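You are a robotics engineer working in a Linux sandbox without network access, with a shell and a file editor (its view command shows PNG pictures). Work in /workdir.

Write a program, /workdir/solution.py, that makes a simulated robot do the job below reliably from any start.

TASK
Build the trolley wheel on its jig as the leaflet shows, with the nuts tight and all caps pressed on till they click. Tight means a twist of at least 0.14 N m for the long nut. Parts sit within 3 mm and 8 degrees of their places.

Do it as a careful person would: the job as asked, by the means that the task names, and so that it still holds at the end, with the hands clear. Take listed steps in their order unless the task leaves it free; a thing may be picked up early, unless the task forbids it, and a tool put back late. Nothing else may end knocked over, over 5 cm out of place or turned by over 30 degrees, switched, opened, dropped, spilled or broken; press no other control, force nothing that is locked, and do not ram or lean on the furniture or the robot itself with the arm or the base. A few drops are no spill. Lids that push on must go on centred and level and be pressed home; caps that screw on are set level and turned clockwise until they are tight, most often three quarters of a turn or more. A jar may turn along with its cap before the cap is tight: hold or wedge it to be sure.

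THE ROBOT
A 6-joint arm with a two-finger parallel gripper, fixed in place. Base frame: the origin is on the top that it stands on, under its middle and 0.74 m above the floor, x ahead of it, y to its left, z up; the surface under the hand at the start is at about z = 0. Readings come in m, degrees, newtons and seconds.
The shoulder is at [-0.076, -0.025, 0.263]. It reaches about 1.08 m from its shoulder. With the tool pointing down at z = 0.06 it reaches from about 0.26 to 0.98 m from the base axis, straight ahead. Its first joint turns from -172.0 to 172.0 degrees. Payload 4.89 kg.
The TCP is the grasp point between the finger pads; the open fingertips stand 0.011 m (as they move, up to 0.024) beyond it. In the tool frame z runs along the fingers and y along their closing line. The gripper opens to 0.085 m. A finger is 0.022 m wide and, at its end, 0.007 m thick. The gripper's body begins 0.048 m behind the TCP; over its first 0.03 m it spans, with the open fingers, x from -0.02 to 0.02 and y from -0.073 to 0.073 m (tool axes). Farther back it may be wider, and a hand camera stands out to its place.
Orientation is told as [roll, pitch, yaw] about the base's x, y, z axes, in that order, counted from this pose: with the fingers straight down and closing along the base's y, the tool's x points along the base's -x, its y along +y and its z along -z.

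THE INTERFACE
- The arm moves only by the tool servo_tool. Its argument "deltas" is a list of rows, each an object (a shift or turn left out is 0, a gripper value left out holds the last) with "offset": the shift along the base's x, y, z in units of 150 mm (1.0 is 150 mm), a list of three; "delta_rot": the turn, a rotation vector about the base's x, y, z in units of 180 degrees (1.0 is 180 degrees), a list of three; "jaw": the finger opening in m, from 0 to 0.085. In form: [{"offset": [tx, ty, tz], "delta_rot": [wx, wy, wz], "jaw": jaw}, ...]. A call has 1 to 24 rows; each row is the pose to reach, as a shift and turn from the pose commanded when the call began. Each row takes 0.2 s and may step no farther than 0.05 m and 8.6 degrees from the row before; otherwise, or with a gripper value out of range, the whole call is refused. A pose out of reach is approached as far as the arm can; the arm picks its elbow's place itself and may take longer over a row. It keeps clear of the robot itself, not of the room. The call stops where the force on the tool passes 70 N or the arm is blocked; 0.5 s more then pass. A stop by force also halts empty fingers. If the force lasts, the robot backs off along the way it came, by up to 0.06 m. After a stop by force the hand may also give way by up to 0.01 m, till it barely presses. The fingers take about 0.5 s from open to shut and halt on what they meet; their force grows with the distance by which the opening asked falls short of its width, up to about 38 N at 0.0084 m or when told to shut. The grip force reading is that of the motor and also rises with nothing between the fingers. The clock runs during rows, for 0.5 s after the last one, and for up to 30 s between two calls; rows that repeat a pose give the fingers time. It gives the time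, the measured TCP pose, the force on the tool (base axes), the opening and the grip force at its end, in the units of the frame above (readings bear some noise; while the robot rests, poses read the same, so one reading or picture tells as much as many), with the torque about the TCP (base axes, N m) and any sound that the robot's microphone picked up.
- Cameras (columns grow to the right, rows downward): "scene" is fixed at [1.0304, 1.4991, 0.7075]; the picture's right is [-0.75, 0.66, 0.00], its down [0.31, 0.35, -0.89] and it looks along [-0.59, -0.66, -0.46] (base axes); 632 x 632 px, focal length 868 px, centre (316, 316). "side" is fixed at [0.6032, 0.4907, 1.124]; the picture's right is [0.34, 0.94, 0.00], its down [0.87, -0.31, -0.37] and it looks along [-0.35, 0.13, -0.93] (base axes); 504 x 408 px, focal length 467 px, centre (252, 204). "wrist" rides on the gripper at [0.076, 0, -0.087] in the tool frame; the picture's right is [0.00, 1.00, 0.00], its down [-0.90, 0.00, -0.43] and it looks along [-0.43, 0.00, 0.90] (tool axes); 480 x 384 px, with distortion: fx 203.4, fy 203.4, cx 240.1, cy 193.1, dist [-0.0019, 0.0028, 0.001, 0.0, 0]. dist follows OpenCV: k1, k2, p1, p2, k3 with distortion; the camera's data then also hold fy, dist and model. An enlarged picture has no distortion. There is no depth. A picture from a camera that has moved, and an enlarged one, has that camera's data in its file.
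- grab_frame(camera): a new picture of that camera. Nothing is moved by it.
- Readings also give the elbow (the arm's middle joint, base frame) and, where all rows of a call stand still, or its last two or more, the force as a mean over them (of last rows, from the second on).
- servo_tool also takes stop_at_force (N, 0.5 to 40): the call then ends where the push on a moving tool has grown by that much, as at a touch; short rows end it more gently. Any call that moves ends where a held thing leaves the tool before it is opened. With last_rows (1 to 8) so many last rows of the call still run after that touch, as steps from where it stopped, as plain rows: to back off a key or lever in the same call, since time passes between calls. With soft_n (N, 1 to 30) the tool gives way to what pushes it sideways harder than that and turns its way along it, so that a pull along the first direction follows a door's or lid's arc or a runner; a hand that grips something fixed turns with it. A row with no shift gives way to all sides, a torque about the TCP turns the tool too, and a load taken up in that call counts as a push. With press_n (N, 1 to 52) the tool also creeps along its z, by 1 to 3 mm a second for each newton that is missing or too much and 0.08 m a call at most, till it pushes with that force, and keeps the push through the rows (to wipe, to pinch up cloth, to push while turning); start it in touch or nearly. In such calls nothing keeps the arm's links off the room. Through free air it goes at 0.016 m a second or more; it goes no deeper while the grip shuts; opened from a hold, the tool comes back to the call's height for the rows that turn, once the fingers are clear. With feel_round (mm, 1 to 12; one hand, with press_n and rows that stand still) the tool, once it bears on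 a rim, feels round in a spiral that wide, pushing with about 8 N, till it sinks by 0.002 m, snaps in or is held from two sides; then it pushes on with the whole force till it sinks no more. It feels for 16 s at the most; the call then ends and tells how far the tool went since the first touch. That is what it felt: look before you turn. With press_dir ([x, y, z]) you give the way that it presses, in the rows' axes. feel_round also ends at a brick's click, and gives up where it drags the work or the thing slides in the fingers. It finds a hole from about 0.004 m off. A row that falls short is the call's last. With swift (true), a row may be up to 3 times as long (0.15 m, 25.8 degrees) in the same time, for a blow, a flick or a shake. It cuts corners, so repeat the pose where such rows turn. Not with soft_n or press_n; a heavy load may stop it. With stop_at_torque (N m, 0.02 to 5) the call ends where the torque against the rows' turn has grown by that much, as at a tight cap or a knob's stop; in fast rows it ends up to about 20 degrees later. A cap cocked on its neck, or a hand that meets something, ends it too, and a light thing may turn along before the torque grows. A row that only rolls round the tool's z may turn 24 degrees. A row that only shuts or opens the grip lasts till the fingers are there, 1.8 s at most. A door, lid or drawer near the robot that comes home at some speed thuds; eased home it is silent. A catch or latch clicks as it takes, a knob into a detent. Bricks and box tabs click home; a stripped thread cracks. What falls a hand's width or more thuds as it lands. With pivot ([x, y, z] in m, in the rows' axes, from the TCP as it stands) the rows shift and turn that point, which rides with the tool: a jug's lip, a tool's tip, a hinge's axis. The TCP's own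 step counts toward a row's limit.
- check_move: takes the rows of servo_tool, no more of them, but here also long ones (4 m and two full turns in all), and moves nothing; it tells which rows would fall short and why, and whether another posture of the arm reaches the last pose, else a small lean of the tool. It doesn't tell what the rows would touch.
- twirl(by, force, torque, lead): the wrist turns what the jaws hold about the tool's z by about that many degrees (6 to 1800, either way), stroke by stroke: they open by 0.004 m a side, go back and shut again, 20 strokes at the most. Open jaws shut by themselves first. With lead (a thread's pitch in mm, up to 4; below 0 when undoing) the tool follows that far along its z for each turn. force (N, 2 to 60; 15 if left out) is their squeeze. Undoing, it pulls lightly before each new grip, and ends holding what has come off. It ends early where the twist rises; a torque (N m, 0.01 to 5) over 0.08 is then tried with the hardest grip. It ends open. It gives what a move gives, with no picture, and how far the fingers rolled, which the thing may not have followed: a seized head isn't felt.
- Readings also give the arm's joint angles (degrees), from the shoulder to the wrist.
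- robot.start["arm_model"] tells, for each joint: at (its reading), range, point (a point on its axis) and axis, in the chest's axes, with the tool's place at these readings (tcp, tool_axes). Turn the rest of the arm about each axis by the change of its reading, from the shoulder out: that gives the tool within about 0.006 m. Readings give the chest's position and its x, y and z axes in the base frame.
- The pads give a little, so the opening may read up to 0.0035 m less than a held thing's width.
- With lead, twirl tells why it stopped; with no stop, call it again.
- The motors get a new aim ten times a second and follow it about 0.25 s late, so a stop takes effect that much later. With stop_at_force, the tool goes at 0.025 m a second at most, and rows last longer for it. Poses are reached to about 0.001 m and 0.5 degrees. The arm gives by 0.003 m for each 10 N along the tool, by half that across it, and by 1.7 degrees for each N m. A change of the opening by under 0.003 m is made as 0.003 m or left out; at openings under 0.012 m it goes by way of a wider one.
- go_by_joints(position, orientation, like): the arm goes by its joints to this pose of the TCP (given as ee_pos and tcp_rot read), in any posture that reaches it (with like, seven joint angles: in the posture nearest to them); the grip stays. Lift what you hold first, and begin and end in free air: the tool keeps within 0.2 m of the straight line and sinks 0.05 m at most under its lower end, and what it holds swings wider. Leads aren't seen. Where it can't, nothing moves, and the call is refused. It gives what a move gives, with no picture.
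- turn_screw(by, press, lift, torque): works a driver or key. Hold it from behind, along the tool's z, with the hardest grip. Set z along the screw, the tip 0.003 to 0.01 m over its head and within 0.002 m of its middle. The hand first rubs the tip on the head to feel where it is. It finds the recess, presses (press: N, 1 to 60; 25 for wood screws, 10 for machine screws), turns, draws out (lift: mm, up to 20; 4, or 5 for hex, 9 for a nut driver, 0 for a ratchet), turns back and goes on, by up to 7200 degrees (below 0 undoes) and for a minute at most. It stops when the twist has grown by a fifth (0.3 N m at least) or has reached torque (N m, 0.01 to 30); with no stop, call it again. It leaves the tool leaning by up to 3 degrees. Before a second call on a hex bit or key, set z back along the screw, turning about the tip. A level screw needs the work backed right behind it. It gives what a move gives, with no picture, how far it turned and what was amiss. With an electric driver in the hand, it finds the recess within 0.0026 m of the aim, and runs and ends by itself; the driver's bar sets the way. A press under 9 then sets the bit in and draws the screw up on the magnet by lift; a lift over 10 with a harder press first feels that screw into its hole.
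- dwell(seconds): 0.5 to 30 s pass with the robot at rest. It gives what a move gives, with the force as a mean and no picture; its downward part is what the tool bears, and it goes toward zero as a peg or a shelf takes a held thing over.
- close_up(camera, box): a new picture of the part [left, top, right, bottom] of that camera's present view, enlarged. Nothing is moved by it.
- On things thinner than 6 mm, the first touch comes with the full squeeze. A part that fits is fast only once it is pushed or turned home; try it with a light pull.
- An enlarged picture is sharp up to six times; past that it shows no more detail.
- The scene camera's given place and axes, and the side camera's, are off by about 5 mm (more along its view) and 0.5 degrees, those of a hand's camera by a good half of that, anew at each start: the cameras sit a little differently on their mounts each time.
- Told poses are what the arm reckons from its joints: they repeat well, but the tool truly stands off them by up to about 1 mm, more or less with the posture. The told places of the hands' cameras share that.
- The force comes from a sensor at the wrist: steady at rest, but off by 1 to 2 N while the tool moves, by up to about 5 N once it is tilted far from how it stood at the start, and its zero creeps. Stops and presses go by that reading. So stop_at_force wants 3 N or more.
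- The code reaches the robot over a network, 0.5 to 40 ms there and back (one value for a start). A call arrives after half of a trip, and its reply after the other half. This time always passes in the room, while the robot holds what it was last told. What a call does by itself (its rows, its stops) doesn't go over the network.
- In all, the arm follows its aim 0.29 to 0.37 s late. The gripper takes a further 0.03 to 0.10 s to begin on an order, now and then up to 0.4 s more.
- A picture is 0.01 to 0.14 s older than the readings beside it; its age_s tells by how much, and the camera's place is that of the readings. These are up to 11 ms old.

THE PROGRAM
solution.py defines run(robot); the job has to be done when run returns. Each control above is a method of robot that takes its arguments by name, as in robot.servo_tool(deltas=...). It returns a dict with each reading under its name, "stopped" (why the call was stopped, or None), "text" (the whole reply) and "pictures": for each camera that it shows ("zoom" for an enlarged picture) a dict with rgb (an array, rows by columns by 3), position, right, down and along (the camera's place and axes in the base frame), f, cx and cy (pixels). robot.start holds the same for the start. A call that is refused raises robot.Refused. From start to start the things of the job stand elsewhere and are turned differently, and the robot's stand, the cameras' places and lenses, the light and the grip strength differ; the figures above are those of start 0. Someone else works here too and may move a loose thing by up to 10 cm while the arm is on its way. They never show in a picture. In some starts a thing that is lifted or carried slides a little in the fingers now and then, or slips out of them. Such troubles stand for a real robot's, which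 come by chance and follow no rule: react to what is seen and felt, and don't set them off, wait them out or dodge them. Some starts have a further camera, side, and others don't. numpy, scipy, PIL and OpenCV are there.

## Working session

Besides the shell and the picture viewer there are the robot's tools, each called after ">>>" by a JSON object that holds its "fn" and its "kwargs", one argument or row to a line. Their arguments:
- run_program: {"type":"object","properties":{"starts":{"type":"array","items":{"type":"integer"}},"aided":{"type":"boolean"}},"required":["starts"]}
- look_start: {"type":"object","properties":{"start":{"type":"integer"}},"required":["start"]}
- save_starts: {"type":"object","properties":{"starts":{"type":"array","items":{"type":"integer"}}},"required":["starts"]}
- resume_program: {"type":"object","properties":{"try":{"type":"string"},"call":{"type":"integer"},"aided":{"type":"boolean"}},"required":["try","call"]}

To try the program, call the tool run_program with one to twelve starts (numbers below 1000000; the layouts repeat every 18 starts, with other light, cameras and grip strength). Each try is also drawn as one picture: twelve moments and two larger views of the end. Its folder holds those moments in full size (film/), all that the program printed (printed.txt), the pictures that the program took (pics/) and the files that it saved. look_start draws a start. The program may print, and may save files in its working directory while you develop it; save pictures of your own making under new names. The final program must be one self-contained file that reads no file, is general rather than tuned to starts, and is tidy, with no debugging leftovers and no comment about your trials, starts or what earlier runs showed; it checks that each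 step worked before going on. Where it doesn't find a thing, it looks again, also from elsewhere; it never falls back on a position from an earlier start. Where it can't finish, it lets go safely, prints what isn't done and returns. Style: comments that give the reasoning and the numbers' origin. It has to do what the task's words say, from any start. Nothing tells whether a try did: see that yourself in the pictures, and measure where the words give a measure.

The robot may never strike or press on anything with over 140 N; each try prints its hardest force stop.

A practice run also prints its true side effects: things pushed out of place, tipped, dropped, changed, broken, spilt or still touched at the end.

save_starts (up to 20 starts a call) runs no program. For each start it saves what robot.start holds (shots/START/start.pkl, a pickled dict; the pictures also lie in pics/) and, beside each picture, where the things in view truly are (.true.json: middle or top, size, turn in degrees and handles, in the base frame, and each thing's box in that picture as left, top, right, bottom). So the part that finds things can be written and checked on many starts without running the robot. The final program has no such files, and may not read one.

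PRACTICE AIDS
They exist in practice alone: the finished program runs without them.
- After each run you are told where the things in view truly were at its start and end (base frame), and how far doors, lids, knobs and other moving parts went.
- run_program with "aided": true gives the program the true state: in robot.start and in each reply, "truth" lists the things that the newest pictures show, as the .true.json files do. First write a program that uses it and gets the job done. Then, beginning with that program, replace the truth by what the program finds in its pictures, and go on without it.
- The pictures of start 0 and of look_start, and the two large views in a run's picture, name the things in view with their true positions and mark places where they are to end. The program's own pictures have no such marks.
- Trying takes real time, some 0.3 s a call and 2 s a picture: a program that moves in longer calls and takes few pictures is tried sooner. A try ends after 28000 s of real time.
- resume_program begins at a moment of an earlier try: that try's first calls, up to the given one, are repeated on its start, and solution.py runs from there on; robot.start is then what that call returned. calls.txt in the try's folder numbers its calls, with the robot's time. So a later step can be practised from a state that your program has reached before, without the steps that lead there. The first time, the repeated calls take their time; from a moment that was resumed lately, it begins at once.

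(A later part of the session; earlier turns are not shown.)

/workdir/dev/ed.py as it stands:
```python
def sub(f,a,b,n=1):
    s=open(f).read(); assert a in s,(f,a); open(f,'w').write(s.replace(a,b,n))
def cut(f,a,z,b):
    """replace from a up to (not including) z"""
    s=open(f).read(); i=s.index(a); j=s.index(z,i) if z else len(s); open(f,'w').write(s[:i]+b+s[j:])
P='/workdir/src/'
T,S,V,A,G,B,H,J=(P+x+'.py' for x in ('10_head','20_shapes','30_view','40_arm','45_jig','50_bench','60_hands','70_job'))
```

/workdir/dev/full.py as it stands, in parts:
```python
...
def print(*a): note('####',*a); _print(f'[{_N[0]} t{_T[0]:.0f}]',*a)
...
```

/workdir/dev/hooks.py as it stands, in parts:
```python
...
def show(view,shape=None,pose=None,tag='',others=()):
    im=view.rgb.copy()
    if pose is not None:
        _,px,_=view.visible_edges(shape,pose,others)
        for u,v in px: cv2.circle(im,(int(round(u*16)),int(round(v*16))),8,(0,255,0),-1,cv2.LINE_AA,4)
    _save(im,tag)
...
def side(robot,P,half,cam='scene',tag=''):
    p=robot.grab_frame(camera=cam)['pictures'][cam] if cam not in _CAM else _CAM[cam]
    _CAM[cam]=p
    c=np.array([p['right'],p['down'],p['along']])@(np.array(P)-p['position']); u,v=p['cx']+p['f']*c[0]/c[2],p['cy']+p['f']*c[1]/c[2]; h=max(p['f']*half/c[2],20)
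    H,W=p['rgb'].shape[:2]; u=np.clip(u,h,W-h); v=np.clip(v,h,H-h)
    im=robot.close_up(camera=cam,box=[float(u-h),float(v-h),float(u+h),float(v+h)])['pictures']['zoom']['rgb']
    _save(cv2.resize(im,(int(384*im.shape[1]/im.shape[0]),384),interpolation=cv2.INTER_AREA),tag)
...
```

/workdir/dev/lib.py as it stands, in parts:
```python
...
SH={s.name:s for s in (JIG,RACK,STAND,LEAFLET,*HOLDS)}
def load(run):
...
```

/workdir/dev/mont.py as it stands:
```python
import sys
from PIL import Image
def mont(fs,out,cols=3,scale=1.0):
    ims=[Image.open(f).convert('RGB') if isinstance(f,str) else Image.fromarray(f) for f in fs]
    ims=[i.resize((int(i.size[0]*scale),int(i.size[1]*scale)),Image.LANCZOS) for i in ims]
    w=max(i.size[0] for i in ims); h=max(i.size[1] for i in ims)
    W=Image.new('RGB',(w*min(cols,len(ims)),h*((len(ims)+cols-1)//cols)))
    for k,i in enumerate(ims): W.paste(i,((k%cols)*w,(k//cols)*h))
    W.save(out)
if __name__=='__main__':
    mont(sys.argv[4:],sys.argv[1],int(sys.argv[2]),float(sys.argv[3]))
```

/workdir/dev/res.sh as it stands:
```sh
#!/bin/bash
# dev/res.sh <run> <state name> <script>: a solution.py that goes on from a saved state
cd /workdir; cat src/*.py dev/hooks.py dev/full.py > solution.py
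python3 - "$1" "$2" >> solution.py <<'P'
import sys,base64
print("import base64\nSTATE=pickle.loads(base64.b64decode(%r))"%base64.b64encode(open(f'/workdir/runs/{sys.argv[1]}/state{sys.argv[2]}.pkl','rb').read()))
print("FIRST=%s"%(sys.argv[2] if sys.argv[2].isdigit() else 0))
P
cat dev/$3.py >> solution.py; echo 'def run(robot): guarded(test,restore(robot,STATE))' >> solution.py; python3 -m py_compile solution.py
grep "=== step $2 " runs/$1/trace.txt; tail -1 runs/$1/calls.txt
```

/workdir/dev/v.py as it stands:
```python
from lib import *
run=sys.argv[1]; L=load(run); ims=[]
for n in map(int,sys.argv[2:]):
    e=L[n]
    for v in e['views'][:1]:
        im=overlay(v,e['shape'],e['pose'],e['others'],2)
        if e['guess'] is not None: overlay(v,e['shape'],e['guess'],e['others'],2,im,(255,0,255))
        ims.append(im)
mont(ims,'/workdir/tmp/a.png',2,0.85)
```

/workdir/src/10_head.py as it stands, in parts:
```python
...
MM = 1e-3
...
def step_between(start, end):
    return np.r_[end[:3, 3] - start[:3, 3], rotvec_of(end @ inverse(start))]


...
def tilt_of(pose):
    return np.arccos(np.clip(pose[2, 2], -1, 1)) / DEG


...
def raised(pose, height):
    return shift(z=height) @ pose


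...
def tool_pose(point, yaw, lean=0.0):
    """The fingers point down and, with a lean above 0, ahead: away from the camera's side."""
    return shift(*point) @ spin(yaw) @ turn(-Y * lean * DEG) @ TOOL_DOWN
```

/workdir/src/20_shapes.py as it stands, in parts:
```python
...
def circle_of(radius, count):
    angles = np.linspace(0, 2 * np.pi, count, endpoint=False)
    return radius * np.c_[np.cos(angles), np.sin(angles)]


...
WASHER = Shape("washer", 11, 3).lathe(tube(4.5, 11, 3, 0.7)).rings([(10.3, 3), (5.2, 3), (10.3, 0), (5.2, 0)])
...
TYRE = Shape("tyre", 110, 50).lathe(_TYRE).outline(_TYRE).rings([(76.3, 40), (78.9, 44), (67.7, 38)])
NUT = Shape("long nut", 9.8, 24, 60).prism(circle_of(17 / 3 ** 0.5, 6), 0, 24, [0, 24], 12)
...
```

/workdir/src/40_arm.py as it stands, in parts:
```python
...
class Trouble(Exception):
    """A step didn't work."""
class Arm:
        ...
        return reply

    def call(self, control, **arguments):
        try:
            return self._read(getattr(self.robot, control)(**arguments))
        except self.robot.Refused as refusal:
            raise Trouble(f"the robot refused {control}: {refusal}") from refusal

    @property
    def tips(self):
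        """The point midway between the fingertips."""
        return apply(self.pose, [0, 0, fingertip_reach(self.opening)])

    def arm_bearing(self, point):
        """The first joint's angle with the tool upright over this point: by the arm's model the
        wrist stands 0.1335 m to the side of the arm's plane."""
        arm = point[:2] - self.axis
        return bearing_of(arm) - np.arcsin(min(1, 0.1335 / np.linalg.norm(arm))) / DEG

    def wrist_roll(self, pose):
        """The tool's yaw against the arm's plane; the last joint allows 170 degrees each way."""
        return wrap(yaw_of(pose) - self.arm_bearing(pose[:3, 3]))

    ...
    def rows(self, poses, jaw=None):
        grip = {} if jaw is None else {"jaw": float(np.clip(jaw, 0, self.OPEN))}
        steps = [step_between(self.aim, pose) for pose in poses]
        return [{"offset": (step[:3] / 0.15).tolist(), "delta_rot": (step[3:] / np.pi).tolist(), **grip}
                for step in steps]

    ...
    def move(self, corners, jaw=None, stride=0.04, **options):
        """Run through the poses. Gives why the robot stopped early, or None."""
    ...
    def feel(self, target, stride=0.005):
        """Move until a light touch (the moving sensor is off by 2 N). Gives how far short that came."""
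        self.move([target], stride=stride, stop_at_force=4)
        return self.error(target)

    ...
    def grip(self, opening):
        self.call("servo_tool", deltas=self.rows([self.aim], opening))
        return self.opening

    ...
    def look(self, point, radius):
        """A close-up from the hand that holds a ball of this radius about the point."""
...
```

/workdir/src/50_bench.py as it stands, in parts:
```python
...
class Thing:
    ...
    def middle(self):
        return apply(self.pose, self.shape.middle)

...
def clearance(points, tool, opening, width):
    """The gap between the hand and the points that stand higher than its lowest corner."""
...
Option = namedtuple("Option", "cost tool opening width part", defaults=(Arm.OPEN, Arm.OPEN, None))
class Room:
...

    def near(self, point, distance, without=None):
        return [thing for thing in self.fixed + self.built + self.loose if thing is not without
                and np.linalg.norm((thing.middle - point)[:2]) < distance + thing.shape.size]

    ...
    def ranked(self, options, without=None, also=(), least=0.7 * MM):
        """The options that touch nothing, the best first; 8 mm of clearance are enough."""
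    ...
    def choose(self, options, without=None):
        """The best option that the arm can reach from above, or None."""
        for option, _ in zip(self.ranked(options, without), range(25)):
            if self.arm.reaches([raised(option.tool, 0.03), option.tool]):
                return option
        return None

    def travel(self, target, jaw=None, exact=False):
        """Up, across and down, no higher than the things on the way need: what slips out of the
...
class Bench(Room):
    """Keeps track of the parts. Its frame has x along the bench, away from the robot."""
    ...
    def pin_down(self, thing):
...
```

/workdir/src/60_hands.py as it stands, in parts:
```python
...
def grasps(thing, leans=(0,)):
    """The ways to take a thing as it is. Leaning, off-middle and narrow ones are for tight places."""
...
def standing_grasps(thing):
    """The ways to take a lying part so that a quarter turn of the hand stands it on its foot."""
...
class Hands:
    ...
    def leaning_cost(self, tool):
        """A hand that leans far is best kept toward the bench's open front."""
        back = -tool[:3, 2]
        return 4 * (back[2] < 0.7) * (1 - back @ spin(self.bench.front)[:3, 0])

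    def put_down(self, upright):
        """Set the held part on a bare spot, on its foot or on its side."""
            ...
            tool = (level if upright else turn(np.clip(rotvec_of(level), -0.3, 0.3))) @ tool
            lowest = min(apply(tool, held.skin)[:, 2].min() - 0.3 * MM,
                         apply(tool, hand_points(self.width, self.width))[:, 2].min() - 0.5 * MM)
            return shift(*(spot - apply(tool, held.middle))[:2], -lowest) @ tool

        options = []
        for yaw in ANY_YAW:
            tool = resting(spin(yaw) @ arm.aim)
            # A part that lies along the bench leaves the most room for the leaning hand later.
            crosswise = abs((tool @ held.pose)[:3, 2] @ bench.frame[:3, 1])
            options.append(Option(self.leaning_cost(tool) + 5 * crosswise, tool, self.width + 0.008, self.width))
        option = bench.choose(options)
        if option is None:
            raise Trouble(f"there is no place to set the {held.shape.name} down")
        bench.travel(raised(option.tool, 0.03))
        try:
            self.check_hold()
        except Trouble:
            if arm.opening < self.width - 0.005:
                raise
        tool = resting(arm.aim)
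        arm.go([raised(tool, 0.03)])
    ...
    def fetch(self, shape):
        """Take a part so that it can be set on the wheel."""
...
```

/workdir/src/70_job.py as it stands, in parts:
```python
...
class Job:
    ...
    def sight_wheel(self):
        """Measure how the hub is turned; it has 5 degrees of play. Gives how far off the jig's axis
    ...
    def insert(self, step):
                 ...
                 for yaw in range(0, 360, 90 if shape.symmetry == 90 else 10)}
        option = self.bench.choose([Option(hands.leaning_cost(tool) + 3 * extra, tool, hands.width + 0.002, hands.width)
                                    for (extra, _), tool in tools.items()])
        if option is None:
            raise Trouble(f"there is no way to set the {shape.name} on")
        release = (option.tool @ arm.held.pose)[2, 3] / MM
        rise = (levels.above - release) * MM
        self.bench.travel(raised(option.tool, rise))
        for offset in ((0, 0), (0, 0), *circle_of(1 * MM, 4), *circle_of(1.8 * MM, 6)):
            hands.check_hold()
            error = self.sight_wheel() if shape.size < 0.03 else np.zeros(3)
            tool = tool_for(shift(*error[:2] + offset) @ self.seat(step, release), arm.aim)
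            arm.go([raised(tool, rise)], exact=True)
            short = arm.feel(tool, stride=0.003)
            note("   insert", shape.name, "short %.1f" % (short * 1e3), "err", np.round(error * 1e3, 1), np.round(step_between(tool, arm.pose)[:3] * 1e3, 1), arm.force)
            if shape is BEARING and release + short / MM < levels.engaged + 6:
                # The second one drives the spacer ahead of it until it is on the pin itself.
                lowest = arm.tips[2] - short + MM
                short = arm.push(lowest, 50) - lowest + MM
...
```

```bash
cd /workdir && cat >> dev/lib.py <<'E'
class FakeArm(Arm):
    def __init__(s,axis): s.axis=axis; s.aim=s.pose=tool_pose([0.2,0.5,0.2],60); s.held=None; s.opening=0.085
    def reaches(s,c): return True
def bench_of(run,n):
    d=pickle.load(open(f'/workdir/runs/{run}/state{n}.pkl','rb'))
    b=Bench.__new__(Bench); b.arm=FakeArm(d['axis'])
    for k in('jig','frame','front','wood'): setattr(b,k,d[k])
    for k in('fixed','built','loose'): setattr(b,k,[Thing(SH[n],p) for n,p in d[k]])
    return b
E
cat > dev/t.py <<'E'
from lib import *
b=bench_of('031_start1',12)
for t in b.loose: print(t.shape.name,np.round(t.middle*1e3))
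t=[t for t in b.loose if t.shape is NUT and abs(t.middle[1]-0.76)<0.02][0]
for o in standing_grasps(t):
    print(b.arm.wrist_roll(o.tool), [(x.shape.name,round(clearance(x.skin,*o[1:4])*1e3,1)) for x in b.near(t.middle,0.5,t) if clearance(x.skin,*o[1:4])<0.01])
E
python3 dev/t.py; python3 dev/v.py 031_start1 263 265 297 299
```

```text
hub cap [359. 430.  12.]
stud cap [260. 725.  17.]
stud cap [ 79. 700.   9.]
stud cap [220. 830.   9.]
long nut [140. 830.   8.]
long nut [ 72. 860.   8.]
long nut [149. 749.   8.]
stud cap [ 69. 771.   9.]
9.827626575503643 [('tyre', np.float64(-2.2))]
9.827626575503643 [('tyre', np.float64(-2.2))]
-170.4859530917076 []
-170.4859530917076 []
```

View /workdir/tmp/a.png

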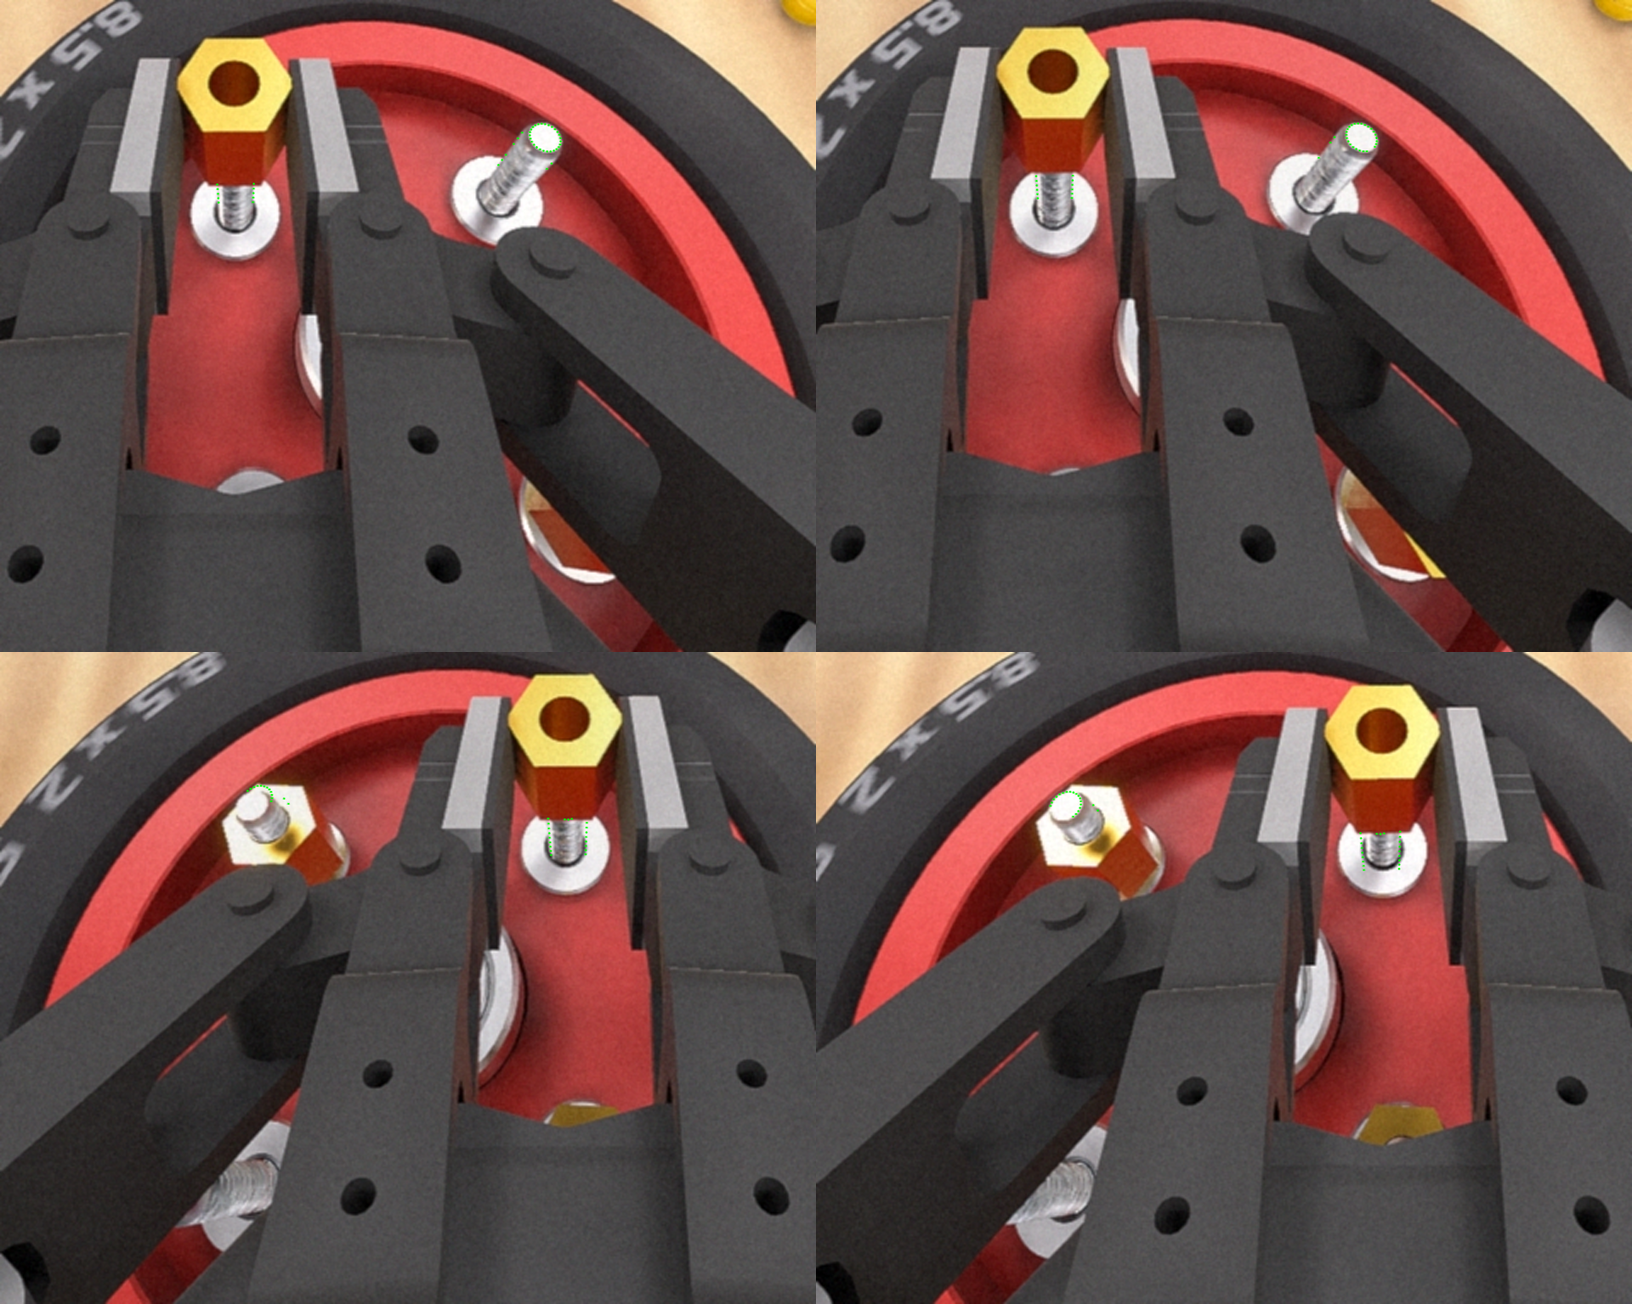

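```bash
cd /workdir/dev && python3 - <<'E'
from ed import *
cut(A,"        steps = [step_between(self.aim, pose) for pose in poses]\n","    def reaches",'''        rows, last = [], np.zeros(3)
        for pose in poses:
            offset, rotvec = np.split(step_between(self.aim, pose), 2)
            if np.linalg.norm(rotvec - last) > np.pi:  # past half a turn, go on the same way round
                rotvec *= 1 - 2 * np.pi / np.linalg.norm(rotvec)
            rows.append({"offset": (offset / 0.15).tolist(), "delta_rot": (rotvec / np.pi).tolist(), **grip})
            last = rotvec
        return rows

''')
sub(J,"error = self.sight_wheel() if shape.size < 0.03 else np.zeros(3)","# A large part or a leaning hand hides too much of the hub.\n            error = self.sight_wheel() if shape.size < 0.03 and tilt_of(arm.aim) > 160 else np.zeros(3)")
sub(J,"for offset in ((0, 0), (0, 0), *circle_of(1 * MM, 4), *circle_of(1.8 * MM, 6)):","for offset in ((0, 0), (0, 0), *circle_of(1.2 * MM, 4), *circle_of(2.2 * MM, 8)):")
cut(H,"            # A part that lies along the bench leaves","        option = bench.choose(options)\n        if option is None:\n            raise Trouble(f\"there is no place",'''            part = Thing(held.shape, tool @ held.pose)
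            # A lying part is turned so that the leaning hand will have room, even with the tyre on.
            stuck = part.lying and not any(bench.ranked(standing_grasps(part), also=[bench.tyre_room], least=0.005))
            options.append(Option(self.leaning_cost(tool) + 10 * stuck, tool, self.width + 0.008, self.width))
''')
sub(B,"    def near(self, point, distance, without=None):",'''    @property
    def tyre_room(self):
        return Thing(TYRE, raised(self.jig, 0.041))

    def near(self, point, distance, without=None):''')
E
cat > exp18.py <<'E'
def test(job):
    b,h,arm=job.bench,job.hands,job.arm
    h.fetch(WASHER); t=h.put_down(True)
    for name,lift,sq in (('asis',0.001,0.0095),('nolift',0,0.0095),('press',-0.002,0.0095),('soft',0,0.002),('presssoft',-0.002,0.002),('press4',-0.004,0.0095)):
        b.pin_down(t)
        o=b.choose([o for o in grasps(t)],t); tool=o.tool
        b.travel(raised(tool,0.03),o.opening,exact=True)
        arm.feel(raised(tool,-0.004)); z0=arm.tips[2]
        if lift: arm.move([raised(arm.pose,lift)]*2)
        z1=arm.tips[2]; f1=arm.force[2]
        side(arm.robot,t.middle,0.025,tag=name+' open')
        w=arm.grip(0.022-sq); z2=arm.tips[2]; f2=arm.force[2]
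        side(arm.robot,t.middle,0.025,tag=name+' shut')
        s=arm.move([raised(arm.aim,0.01)],stride=0.005)
        show(arm.look(arm.tips,0.025),tag=name)
        print(name,np.round(np.array([z0,z1,z2,w,arm.opening])*1e3,1),f1,f2)
        arm.move([raised(arm.aim,-0.009)],stride=0.005); arm.grip(0.032); arm.move([raised(arm.aim,0.03)])
E
cd ..; dev/res.sh 030_start1 10 exp18
```

```text
=== step 10 washer clock 953 call 740
760 978.6 s check_move
```

>>> {"fn": "resume_program", "kwargs": {
  "try": "030_start1",
  "call": 740
}}

```text
start 1: the program ran to its end; ended at 1114 s after 142 calls; force stops 0; side effects: none; picture: runs/032_start1/film.png
truly, at the start (base frame, m): 
truly, at the end (base frame, m): studded hub middle [0.2, 0.5, 0.077], turned 180.0 degrees; sealed bearing middle [0.2, 0.5, 0.082], turned -166.0 degrees; rim half middle [0.2, 0.501, 0.076], turned 0.0 degrees; solid tyre middle [0.2, 0.5, 0.067], turned 114.0 degrees; flat washer middle [0.286, 0.824, 0.002], turned 107.0 degrees; flat washer middle [0.169, 0.531, 0.072], turned 40.0 degrees; flat washer middle [0.169, 0.469, 0.072], turned 102.0 degrees; flat washer middle [0.232, 0.531, 0.072], turned 23.0 degrees; long nut middle [0.141, 0.83, 0.009], turned -15.0 degrees; stud cap middle [0.07, 0.771, 0.009], turned -8.0 degrees; long nut middle [0.15, 0.75, 0.009], turned -15.0 degrees; stud cap middle [0.22, 0.83, 0.009], turned 5.0 degrees; long nut middle [0.33, 0.561, 0.009], turned -79.0 degrees; stud cap middle [0.08, 0.7, 0.009], turned 170.0 degrees; long nut middle [0.072, 0.861, 0.009], turned -2.0 degrees; stud cap middle [0.261, 0.725, 0.017], turned -23.0 degrees
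[10 t998] asis [ 0.1  1.   3.  12.1 12.1] 0.5 4.52
[15 t1016] nolift [-0.1 -0.1  0.3 21.9 13.3] 1.7 2.02
[20 t1041] press [-0.  -0.  -0.  21.9 21.9] 4.6 5.93
[25 t1063] soft [-0.  -0.  -0.  21.3 21.3] 1.8 1.89
[30 t1084] presssoft [ 0.   0.   0.1 21.9 21.9] 4.6 6.13
[35 t1111] press4 [-0.1 -0.1  0.1 21.3 21.3] 8.7 10.27
[35 t1114] finished
```

```bash
cd /workdir && wc -l src/*.py && cat src/10_head.py src/20_shapes.py src/30_view.py
```

```text
   90 src/10_head.py
  191 src/20_shapes.py
  179 src/30_view.py
  172 src/40_arm.py
  110 src/45_jig.py
  362 src/50_bench.py
  293 src/60_hands.py
  254 src/70_job.py
 1651 total
"""Build the trolley wheel on its jig."""
import heapq
from collections import namedtuple
from functools import cached_property
from itertools import product

import cv2
import numpy as np
from scipy.ndimage import binary_erosion
from scipy.optimize import least_squares
from scipy.spatial import cKDTree
from scipy.spatial.transform import Rotation

MM = 1e-3
DEG = np.pi / 180
X, Y, Z = np.eye(3)


# ---------------------------------------------------------------- poses (4 x 4 matrices)

def shift(x=0.0, y=0.0, z=0.0):
    pose = np.eye(4)
    pose[:3, 3] = x, y, z
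    return pose


def turn(rotvec):
    pose = np.eye(4)
    pose[:3, :3] = Rotation.from_rotvec(rotvec).as_matrix()
    return pose


def spin(degrees):
    return turn(Z * degrees * DEG)


def apply(pose, points):
    return np.asarray(points) @ pose[:3, :3].T + pose[:3, 3]


def inverse(pose):
    return np.linalg.inv(pose)


def rotvec_of(pose):
    return Rotation.from_matrix(pose[:3, :3]).as_rotvec()


def nudged(pose, step):
    """The pose shifted by step[:3] and turned about its own origin by step[3:], in base axes."""
    return shift(*(pose[:3, 3] + step[:3])) @ turn(step[3:]) @ shift(*-pose[:3, 3]) @ pose


def step_between(start, end):
    return np.r_[end[:3, 3] - start[:3, 3], rotvec_of(end @ inverse(start))]


def wrap(angle, period=360.0):
    return (angle + period / 2) % period - period / 2


def bearing_of(vector):
    return np.arctan2(vector[1], vector[0]) / DEG


def yaw_of(pose):
    return bearing_of(pose[:3, 1]) - 90


def tilt_of(pose):
    return np.arccos(np.clip(pose[2, 2], -1, 1)) / DEG


def apart(a, b):
    """Level distance between two poses."""
    return np.linalg.norm(a[:2, 3] - b[:2, 3])


def raised(pose, height):
    return shift(z=height) @ pose


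TOOL_DOWN = np.diag([-1.0, 1.0, -1.0, 1.0])


def tool_pose(point, yaw, lean=0.0):
    """The fingers point down and, with a lean above 0, ahead: away from the camera's side."""
    return shift(*point) @ spin(yaw) @ turn(-Y * lean * DEG) @ TOOL_DOWN


# ---------------------------------------------------------------- the parts' shapes

class Shape:
    """A thing as the edges that a camera sees of it and as solids that hide edges or are in the way.

    Sizes are given in mm. The origin is the middle of the foot and z is the thing's axis.
    """
    CELL = 0.1  # mm, the grid on which a solid's section is drawn

    def __init__(self, name, radius, height, symmetry=0):
        self.name, self.radius, self.height = name, radius * MM, height * MM
        self.symmetry = symmetry  # degrees after which it looks the same; 0 if it is round
        self.middle = np.array([0, 0, self.height / 2])
        self.size = np.hypot(self.radius, self.height / 2)
        self.points, self.tangents = np.zeros((0, 3)), np.zeros((0, 3))
        self.folds = np.zeros((0, 2, 3))  # a soft edge's two face normals; zero for a sharp one
        self.flanks, self.solids = np.zeros((0, 6)), []

    def _edge(self, points, tangents, folds=0.0):
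        self.points = np.vstack([self.points, points * MM])
        self.tangents = np.vstack([self.tangents, tangents])
        self.folds = np.vstack([self.folds, np.broadcast_to(folds, (len(points), 2, 3))])

    def _section(self, polygon):
        cell = max(self.CELL, np.ptp(polygon) / 1500)
        low = polygon.min(0) - 2 * cell
        corners = np.round((polygon - low) / cell).astype(np.int32)
        grid = cv2.fillPoly(np.zeros(corners.max(0)[::-1] + 3, np.uint8), [corners], 1)
        grid = cv2.erode(grid, np.ones((3, 3), np.uint8)) > 0

        def contains(a, b):
            col = np.clip((a / MM - low[0]) / cell + 0.5, 0, grid.shape[1] - 1).astype(int)
            row = np.clip((b / MM - low[1]) / cell + 0.5, 0, grid.shape[0] - 1).astype(int)
            return grid[row, col]
        return contains

    def rings(self, circles, at=((0, 0),), faces=((0, 0), (0, 0))):
        """Circular edges, each as (radius, height)."""
        for x, y in at:
            for radius, z in circles:
                out = np.pad(circle_of(1, int(np.clip(16 * radius ** 0.5, 24, 96))), ((0, 0), (0, 1)))
                folds = np.stack([outward * out + up * Z for outward, up in faces], 1)
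                self._edge([x, y, z] + radius * out, np.cross(Z, out), folds)
        return self

    def lathe(self, profile, at=((0, 0),)):
        """A turned solid from its (radius, height) profile."""
        contains = self._section(np.array(profile, float))
        for x, y in at:
            self.solids.append(lambda p, x=x * MM, y=y * MM:
                               contains(np.hypot(p[..., 0] - x, p[..., 1] - y), p[..., 2]))
        return self

    def outline(self, profile, at=((0, 0),)):
        """A smooth stretch of a profile, which shows as an edge only where it turns out of sight."""
        profile = np.array(profile, float)
        runs = np.diff(profile, axis=0)
        lengths = np.linalg.norm(runs, axis=1)
        normals = runs[:, ::-1] * [1, -1] / lengths[:, None]
        for start, run, length, normal in zip(profile, runs, lengths, normals):
            count = int(np.clip(length, 1, 10))
            for radius, z in start + run * (np.arange(count)[:, None] + 0.5) / count:
                self.flanks = np.vstack([self.flanks, *([*np.array([x, y, radius, z]) * MM, *normal] for x, y in at)])
        for corner, before, after in zip(profile[1:], normals, normals[1:]):
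            self.rings([corner], at, (before, after))
        return self

    def line(self, a, b, count):
        a, b = np.array(a, float), np.array(b, float)
        along = np.linspace(0.12, 0.88, count)[:, None]
        self._edge(a + along * (b - a), np.tile((b - a) / np.linalg.norm(b - a), (count, 1)))

    def prism(self, polygon, bottom, top, levels=(), uprights=0, count=8):
        """An extruded solid, with edges round it at these levels."""
        polygon = np.array(polygon, float)
        contains = self._section(polygon)
        self.solids.append(lambda p: contains(p[..., 0], p[..., 1])
                           & (p[..., 2] > (bottom + 0.1) * MM) & (p[..., 2] < (top - 0.1) * MM))
        for a, b in zip(polygon, np.roll(polygon, 1, 0)):
            for z in levels:
                self.line([*a, z], [*b, z], count)
            if uprights:
                self.line([*a, bottom], [*a, top], uprights)
        return self

    def contains(self, points):
        inside = np.linalg.norm(points - self.middle, axis=-1) < self.size
        near = points[inside]
        inside[inside] = np.any([solid(near) for solid in self.solids], axis=0)
        return inside

    @cached_property
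    def skin(self):
        """Points all over the surface, at least 1 mm apart."""
        step = max(MM, self.size / 45)
        across = np.arange(-self.radius, self.radius + step, step)
        up = np.arange(self.height - 0.3 * MM, 0, -step)
        grid = np.stack(np.meshgrid(across, across, up), -1)
        solid = self.contains(grid)
        return grid[solid & ~binary_erosion(solid)]

    def edges(self, eye):
        """Edge points and their directions for an eye at this place in the thing's own frame."""
        facing = np.einsum("pfk,pk->pf", self.folds, eye - self.points)
        seen = facing.prod(1) <= 0
        points, tangents = [self.points[seen]], [self.tangents[seen]]
        # A flank's silhouette is where its normal is square to the line of sight.
        x, y, radius, z, out, up = self.flanks.T
        with np.errstate(divide="ignore", invalid="ignore"):
            cosine = (out * radius - up * (eye[2] - z)) / (out * np.hypot(eye[0] - x, eye[1] - y))
        seen = np.abs(cosine) < 1
        for side in (1, -1):
            angle = np.arctan2(eye[1] - y, eye[0] - x) + side * np.arccos(np.clip(cosine, -1, 1))
            point = np.c_[x + radius * np.cos(angle), y + radius * np.sin(angle), z][seen]
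            tangent = np.cross(np.c_[out * np.cos(angle), out * np.sin(angle), up][seen], point - eye)
            points.append(point)
            tangents.append(tangent / np.linalg.norm(tangent, axis=1, keepdims=True))
        return np.vstack(points), np.vstack(tangents)


def circle_of(radius, count):
    angles = np.linspace(0, 2 * np.pi, count, endpoint=False)
    return radius * np.c_[np.cos(angles), np.sin(angles)]


def rectangle(x, y):
    return [(-x, -y), (x, -y), (x, y), (-x, y)]


def tube(inner, outer, height, chamfer):
    return [(inner + chamfer, 0), (outer - chamfer, 0), (outer, chamfer), (outer, height - chamfer),
            (outer - chamfer, height), (inner + chamfer, height), (inner, height - chamfer), (inner, chamfer)]


# All sizes come from circles and lines fitted to calibrated close-ups of the things.
STUDS = circle_of(44, 4)

JIG = Shape("jig", 85, 93, 90)
for _quarter in range(4):  # the yellow blocks; the slots between them lie along x and y
    _block = [(30, -16.3, 0), (45.7, -30.2, 0), (55, 0, 0), (45.7, 30.2, 0), (30, 16.3, 0)]
    JIG.prism(apply(spin(45 + 90 * _quarter), _block)[:, :2], 44, 54.5, [54.5])
JIG.prism(circle_of(83.5, 4), 0, 13).lathe([(0, 0), (30, 0), (30, 36), (56, 36), (56, 44), (0, 44)])
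JIG.lathe([(0, 44), (6, 44), (6, 90.5), (4.4, 93), (0, 93)]).rings([(4.4, 93)])

RACK = Shape("washer rack", 115, 24, 180).prism(rectangle(67.5, 93), 0, 8, [8], count=20)
RACK.lathe([(0, 8), (7, 8), (7, 17), (4, 17), (4, 24), (0, 24)], [(-45.5, y) for y in (-73, -25, 23, 71)])

STAND = Shape("robot's plate", 280, 125).prism([(-120, -220), (160, -220), (160, 140), (-120, 140)], 80, 125)

# The room that the leaflet may take up: its foot is along x and it leans back by 31 degrees.
LEAFLET = Shape("leaflet", 500, 300)
LEAFLET.solids.append(lambda p: (np.abs(p[..., 0]) < 0.36) & (p[..., 1] > 0.6 * p[..., 2]) & (p[..., 1] < 0.25))

HUB = Shape("hub", 56, 61, 90)
HUB.lathe([(6.2, 6), (20, 6), (20, 11), (56, 11), (56, 17), (55.4, 17.6), (20, 17.6), (20, 38.8), (18.8, 40),
           (15.4, 40), (14.2, 38.8), (14.2, 6.5), (6.2, 6.5)]).rings([(55.4, 17.6), (18.8, 40), (15.4, 40)])
HUB.lathe([(0, 17), (4, 17), (4, 59.5), (3, 61), (0, 61)], STUDS).outline([(4, 30), (4, 59)], STUDS)
HUB.rings([(3, 61)], STUDS)

BEARING = Shape("bearing", 14, 8).lathe(tube(6.1, 14, 8, 0.6))
BEARING.rings([(radius, z) for face in (0, 8) for radius, z in
               ((13.4, face), (12.3, face), (11.6, abs(face - 0.9)), (8.4, abs(face - 0.9)), (7.7, face), (6.8, face))])

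SPACER = Shape("spacer", 9.5, 18).lathe(tube(6.3, 9.5, 18, 0.7)).outline([(9.5, 1), (9.5, 17)])
SPACER.rings([(8.8, 18), (7, 18), (9.5, 17.3), (9.5, 0.7), (8.8, 0), (7, 0)])

WASHER = Shape("washer", 11, 3).lathe(tube(4.5, 11, 3, 0.7)).rings([(10.3, 3), (5.2, 3), (10.3, 0), (5.2, 0)])

DISH = Shape("upper rim half", 75, 18, 90)
DISH.lathe([(20.4, 0), (64.4, 0), (67, 2.8), (67, 15), (75, 15), (75, 18), (62.5, 18), (62.5, 3), (20.4, 3)])
DISH.rings([(20.4, 3), (62.5, 18), (74.7, 18)]).rings([(4.75, 3)], STUDS)

DOME = Shape("lower rim half", 75, 18, 90)
DOME.lathe([(20.4, 18), (64.4, 18), (67, 15.2), (67, 3), (75, 3), (75, 0), (63, 0), (63, 15), (20.4, 15)])
DOME.rings([(20.4, 18), (64.4, 18), (74.7, 3)]).rings([(4.75, 18)], STUDS)

_TYRE = [(78.9, 44), (76.3, 40), (69.5, 40), (67.7, 38), (67.5, 12), (69.5, 10), (76.3, 10), (78.9, 6), (88.5, 0),
         (102, 5.5), (107.2, 13.5), (110, 25), (107.2, 36.5), (102, 44.5), (88.5, 50), (78.9, 44)]
TYRE = Shape("tyre", 110, 50).lathe(_TYRE).outline(_TYRE).rings([(76.3, 40), (78.9, 44), (67.7, 38)])

NUT = Shape("long nut", 9.8, 24, 60).prism(circle_of(17 / 3 ** 0.5, 6), 0, 24, [0, 24], 12)
NUT.rings([(4.3, 24), (4.3, 0)])

_CAP = [(8.5, 0.3)] + [(8.5 * np.cos(t), 11.7 + 5.5 * np.sin(t)) for t in np.linspace(0, np.pi / 2, 9)]
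STUD_CAP = Shape("stud cap", 8.5, 17.2).lathe([(0, 0), (8.5, 0), *_CAP]).outline(_CAP).rings([(8.5, 0.3), (8.5, 8.7)])

_DOME = [(22.4 * t, 24 - 3.8 * t ** 2) for t in np.linspace(1, 0, 6)]
HUB_CAP = Shape("hub cap", 23.7, 24).lathe([(0, 0), (23.7, 0), (23.7, 17), *_DOME]).outline([(23.7, 1), (23.7, 17)])
HUB_CAP.rings([(23.7, 0.3), (23.7, 17), (22.4, 20.2)])


# ---------------------------------------------------------------- fitting shapes to pictures

def fingertip_reach(opening):
    """How far the fingertips stand beyond the TCP: they swing on 57 mm links from 11 mm when
    open to 24 mm when shut."""
    return np.sqrt(0.05715 ** 2 - (opening / 2 - 0.0057) ** 2) - 0.0328


def in_fingers(points, opening):
    """Which points (tool frame) lie in the pads, their thicker backs or the linkage behind."""
    x, out = np.abs(points[..., 0]), np.abs(points[..., 1]) - opening / 2
    back = fingertip_reach(opening) - points[..., 2]
    finger = (x < 0.012) & (out > -0.0005) & (back > -0.001) & (out < np.where(back > 0.005, 0.016, 0.009))
    return finger | ((x < 0.02) & (back > 0.037) & (out > (0.037 - back) / 2) & (out < 0.04))


class View:
    """One picture, with the hand's state when it was taken."""

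    def __init__(self, picture, tool, opening, mount):
        self.rgb, self.tool, self.opening = picture["rgb"], tool, opening
        self.f, self.centre = picture["f"], np.array([picture["cx"], picture["cy"]]) - 0.5
        axes = np.c_[picture["right"], picture["down"], picture["along"]]
        self.told = shift(*picture["position"]) @ turn(Rotation.from_matrix(axes).as_rotvec())
        self.remount(mount)
        self._slopes = {}

    def remount(self, mount):
        self.pose = self.told @ nudged(np.eye(4), mount)
        self.eye = self.pose[:3, 3]

    def project(self, points):
        local = (points - self.eye) @ self.pose[:3, :3]
        return self.centre + self.f * local[..., :2] / np.maximum(local[..., 2:], 1e-6)

    def on_level(self, pixels, z):
        pixels = np.asarray(pixels, float)
        rays = np.concatenate([(pixels - self.centre) / self.f, np.ones_like(pixels[..., :1])], -1)
        rays = rays @ self.pose[:3, :3].T
        return self.eye + rays * (z - self.eye[2]) / rays[..., 2:]

    def pixel_size(self, point):
        return np.linalg.norm(point - self.eye) / self.f

    def shows(self, points, margin=4):
        pixels = self.project(points)
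        return np.all((pixels > margin) & (pixels < np.array(self.rgb.shape[1::-1]) - margin), axis=-1)

    def sample(self, image, points):
        """An image of this picture's size, read at a grid of points; zero outside."""
        return cv2.remap(image, self.project(points).astype(np.float32), None, cv2.INTER_LINEAR)

    def slope(self, pixels, normals, blur):
        """The colour's change across an edge at these pixels, in units of the picture's grain."""
        if blur not in self._slopes:
            image = cv2.GaussianBlur(np.sqrt(self.rgb + np.float32(20)), (0, 0), blur)
            slopes = cv2.Sobel(image, -1, 1, 0), cv2.Sobel(image, -1, 0, 1)
            grain = np.median(np.linalg.norm(slopes[0][::3, ::3], axis=-1)) + 0.1 / blur
            self._slopes[blur] = [slope / grain for slope in slopes]
        dx, dy = (cv2.remap(slope, pixels.astype(np.float32), None, cv2.INTER_LINEAR) for slope in self._slopes[blur])
        normals = normals.astype(np.float32)
        across = dx * normals[..., :1] + dy * normals[..., 1:]
        along = dx * normals[..., 1:] - dy * normals[..., :1]
        # An edge that runs another way doesn't count.
        return np.maximum(np.sqrt((across ** 2).sum(-1)) - np.sqrt((along ** 2).sum(-1)), 0)

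    def visible_edges(self, shape, pose, others=()):
        """The shape's unhidden edge points (own frame), with their pixels and normals there."""
        points, tangents = shape.edges(apply(inverse(pose), self.eye))
        world = apply(pose, points)
        sight = self.eye - world
        sight /= np.linalg.norm(sight, axis=1, keepdims=True)
        rays = world[:, None] + sight[:, None] * np.geomspace(0.0006, 0.09, 36)[:, None]
        hidden = in_fingers(apply(inverse(self.tool), rays), self.opening)
        for other, place in ((shape, pose), *others):
            hidden |= other.contains(apply(inverse(place), rays))
        keep = self.shows(world) & ~hidden.any(1)
        pixels = self.project(world[keep])
        run = self.project(apply(pose, points + tangents * 1e-5)[keep]) - pixels
        run /= np.linalg.norm(run, axis=1, keepdims=True) + 1e-12
        return points[keep], pixels, run[:, ::-1] * [-1, 1]

    def nearest_edges(self, pixels, normals, reach):
        """How far along each normal the picture's edge lies, and how sure that edge is (0 to 1)."""
        steps = np.arange(-reach - 0.5, reach + 0.6, 0.5)
        slope = self.slope(pixels[:, None] + steps[:, None] * normals[:, None], normals[:, None], 1.0)
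        peak = (slope[:, 1:-1] >= slope[:, :-2]) & (slope[:, 1:-1] > slope[:, 2:])
        sure = peak * np.clip((slope[:, 1:-1] - 1.5) / (slope[:, 1:-1] + 2), 0, 1)
        best = np.argmax(sure * np.exp(-0.5 * (steps[1:-1] / reach) ** 2), axis=1)
        rows = np.arange(len(best))
        before, at, after = (slope[rows, best + k] for k in range(3))
        vertex = np.clip(0.5 * (before - after) / np.minimum(before - 2 * at + after, -1e-6), -0.5, 0.5)
        return steps[best + 1] + 0.5 * vertex, sure[rows, best]


def search(view, shape, guesses, span, ways=(X, Y), others=(), count=3):
    """The poses whose edges lie best on the picture's, each guess being slid along two ways."""
    pixel = view.pixel_size(guesses[0][:3, 3])
    stride = max(1.5 * pixel, span / 14)
    blur = float(np.clip(np.round(stride / pixel) / 2 + 0.5, 1, 4))
    line = np.arange(-np.ceil(span / stride), np.ceil(span / stride) + 1) * stride
    slides = np.stack(np.meshgrid(line, line), -1).reshape(-1, 2) @ np.array(ways)
    found = []
    for guess in guesses:
        points, _, normals = view.visible_edges(shape, guess, others)
        if len(points) < 20:
            continue
        every = len(points) // 200 + 1
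        slope = view.slope(view.project(apply(guess, points[::every]) + slides[:, None]), normals[::every], blur)
        score = (slope / (slope + 4)).mean(1).reshape(len(line), -1)
        tops = np.flatnonzero(score >= cv2.dilate(score, np.ones((3, 3), np.uint8)))
        found += [(score.flat[k], shift(*slides[k]) @ guess) for k in tops]
    best = [pose for _, pose in sorted(found, key=lambda item: -item[0])[:count]]
    if stride > 2 * pixel:  # edges that run close together are easily taken for each other
        best = [fine for pose in best for fine in search(view, shape, [pose], 2.5 * stride, ways, others, 1)]
    return best


def refine(view, shape, pose, freedom, others=(), reaches=(5, 4, 3, 2, 2, 1.5)):
    """Pull the shape's edges onto the picture's edges, from so many pixels away.

    Each row of freedom is a way that the pose may change (shift, turn; base axes), as long as
    it plausibly does. Gives the pose and the share of edges that match.
    """
    freedom, strayed = np.array(freedom, float), np.zeros(len(freedom))
    for reach in reaches:
        points, pixels, normals = view.visible_edges(shape, pose, others)
        if len(points) < 20:
            return pose, 0.0
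        gap, sure = view.nearest_edges(pixels, normals, reach)
        moves = [view.project(apply(nudged(pose, way * 1e-3), points)) - pixels for way in freedom]
        slope = np.stack([(move * normals).sum(1) * 1e3 for move in moves], 1)
        # An edge is good to half a pixel; neighbours share their errors, so ten count as one.
        weight = 0.1 * sure / (1 + (gap / (0.35 * reach)) ** 2) / 0.5 ** 2
        step = np.linalg.solve(slope.T @ (slope * weight[:, None]) + np.eye(len(freedom)),
                               slope.T @ (gap * weight) - strayed)
        pose, strayed = nudged(pose, step @ freedom), strayed + step
    return pose, float(np.mean(np.minimum(2 * sure, 1) * (np.abs(gap) < 1.2)))


def ways(shifts=(), turns=()):
    return [np.r_[way, 0, 0, 0] for way in shifts] + [np.r_[0, 0, 0, way] for way in turns]


LEVEL_WAYS = ways([X * 0.01, Y * 0.01], [Z * 0.2])
ALL_WAYS = ways(np.eye(3) * 0.01, np.eye(3) * 0.2)


def best_fit(view, shape, guesses, span, freedom, others=(), slides=(X, Y)):
    fits = [refine(view, shape, start, freedom, others) for start in search(view, shape, guesses, span, slides, others)]
    return max(fits, key=lambda fit: fit[1], default=(guesses[0], 0.0))


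def askew_fit(view, shape, middle, span, others, most):
    """The best fit among all attitudes that are tilted by up to so many degrees."""
    guesses = [shift(*middle) @ spin(way) @ turn(X * tilt * DEG) @ spin(roll) @ shift(*-shape.middle)
               for tilt in range(0, most + 1, 15) for roll in ((0, 30) if shape is NUT else (0,))
               for way in np.linspace(0, 360, int(24 * np.sin(tilt * DEG)) + 1, endpoint=False)]
    fits = [(guesses[0], 0.0)]
    for start in search(view, shape, guesses, span, others=others, count=8):
        rough, _ = refine(view, shape, start, ALL_WAYS, others, (14, 11, 8, 6, 4))
        rolls = [rough @ spin(roll) for roll in range(0, shape.symmetry or 1, 5)]
        fits.append(best_fit(view, shape, rolls, 0.002, ALL_WAYS, others))
    return max(fits, key=lambda fit: fit[1])


def triangulate(views, shape, pose, others=()):
    """A pose from the first view, put right in depth by the second. Gives it and its match there."""
    sight = apply(pose, shape.middle) - views[0].eye
    sight /= np.linalg.norm(sight)
    aside = np.cross(sight, views[1].eye - views[0].eye)
    second, match = best_fit(views[1], shape, [pose], 0.01, ALL_WAYS, others, (sight, 0.25 * aside / np.linalg.norm(aside)))
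    rays = [apply(fit, shape.middle) - view.eye for fit, view in zip((pose, second), views)]
    first, other = np.linalg.lstsq(np.c_[rays[0], -rays[1]], views[1].eye - views[0].eye, rcond=None)[0]
    middle = (views[0].eye + first * rays[0] + views[1].eye + other * rays[1]) / 2
    pose = nudged(pose, step_between(pose, second) / 2)
    return shift(*middle - apply(pose, shape.middle)) @ pose, match
```

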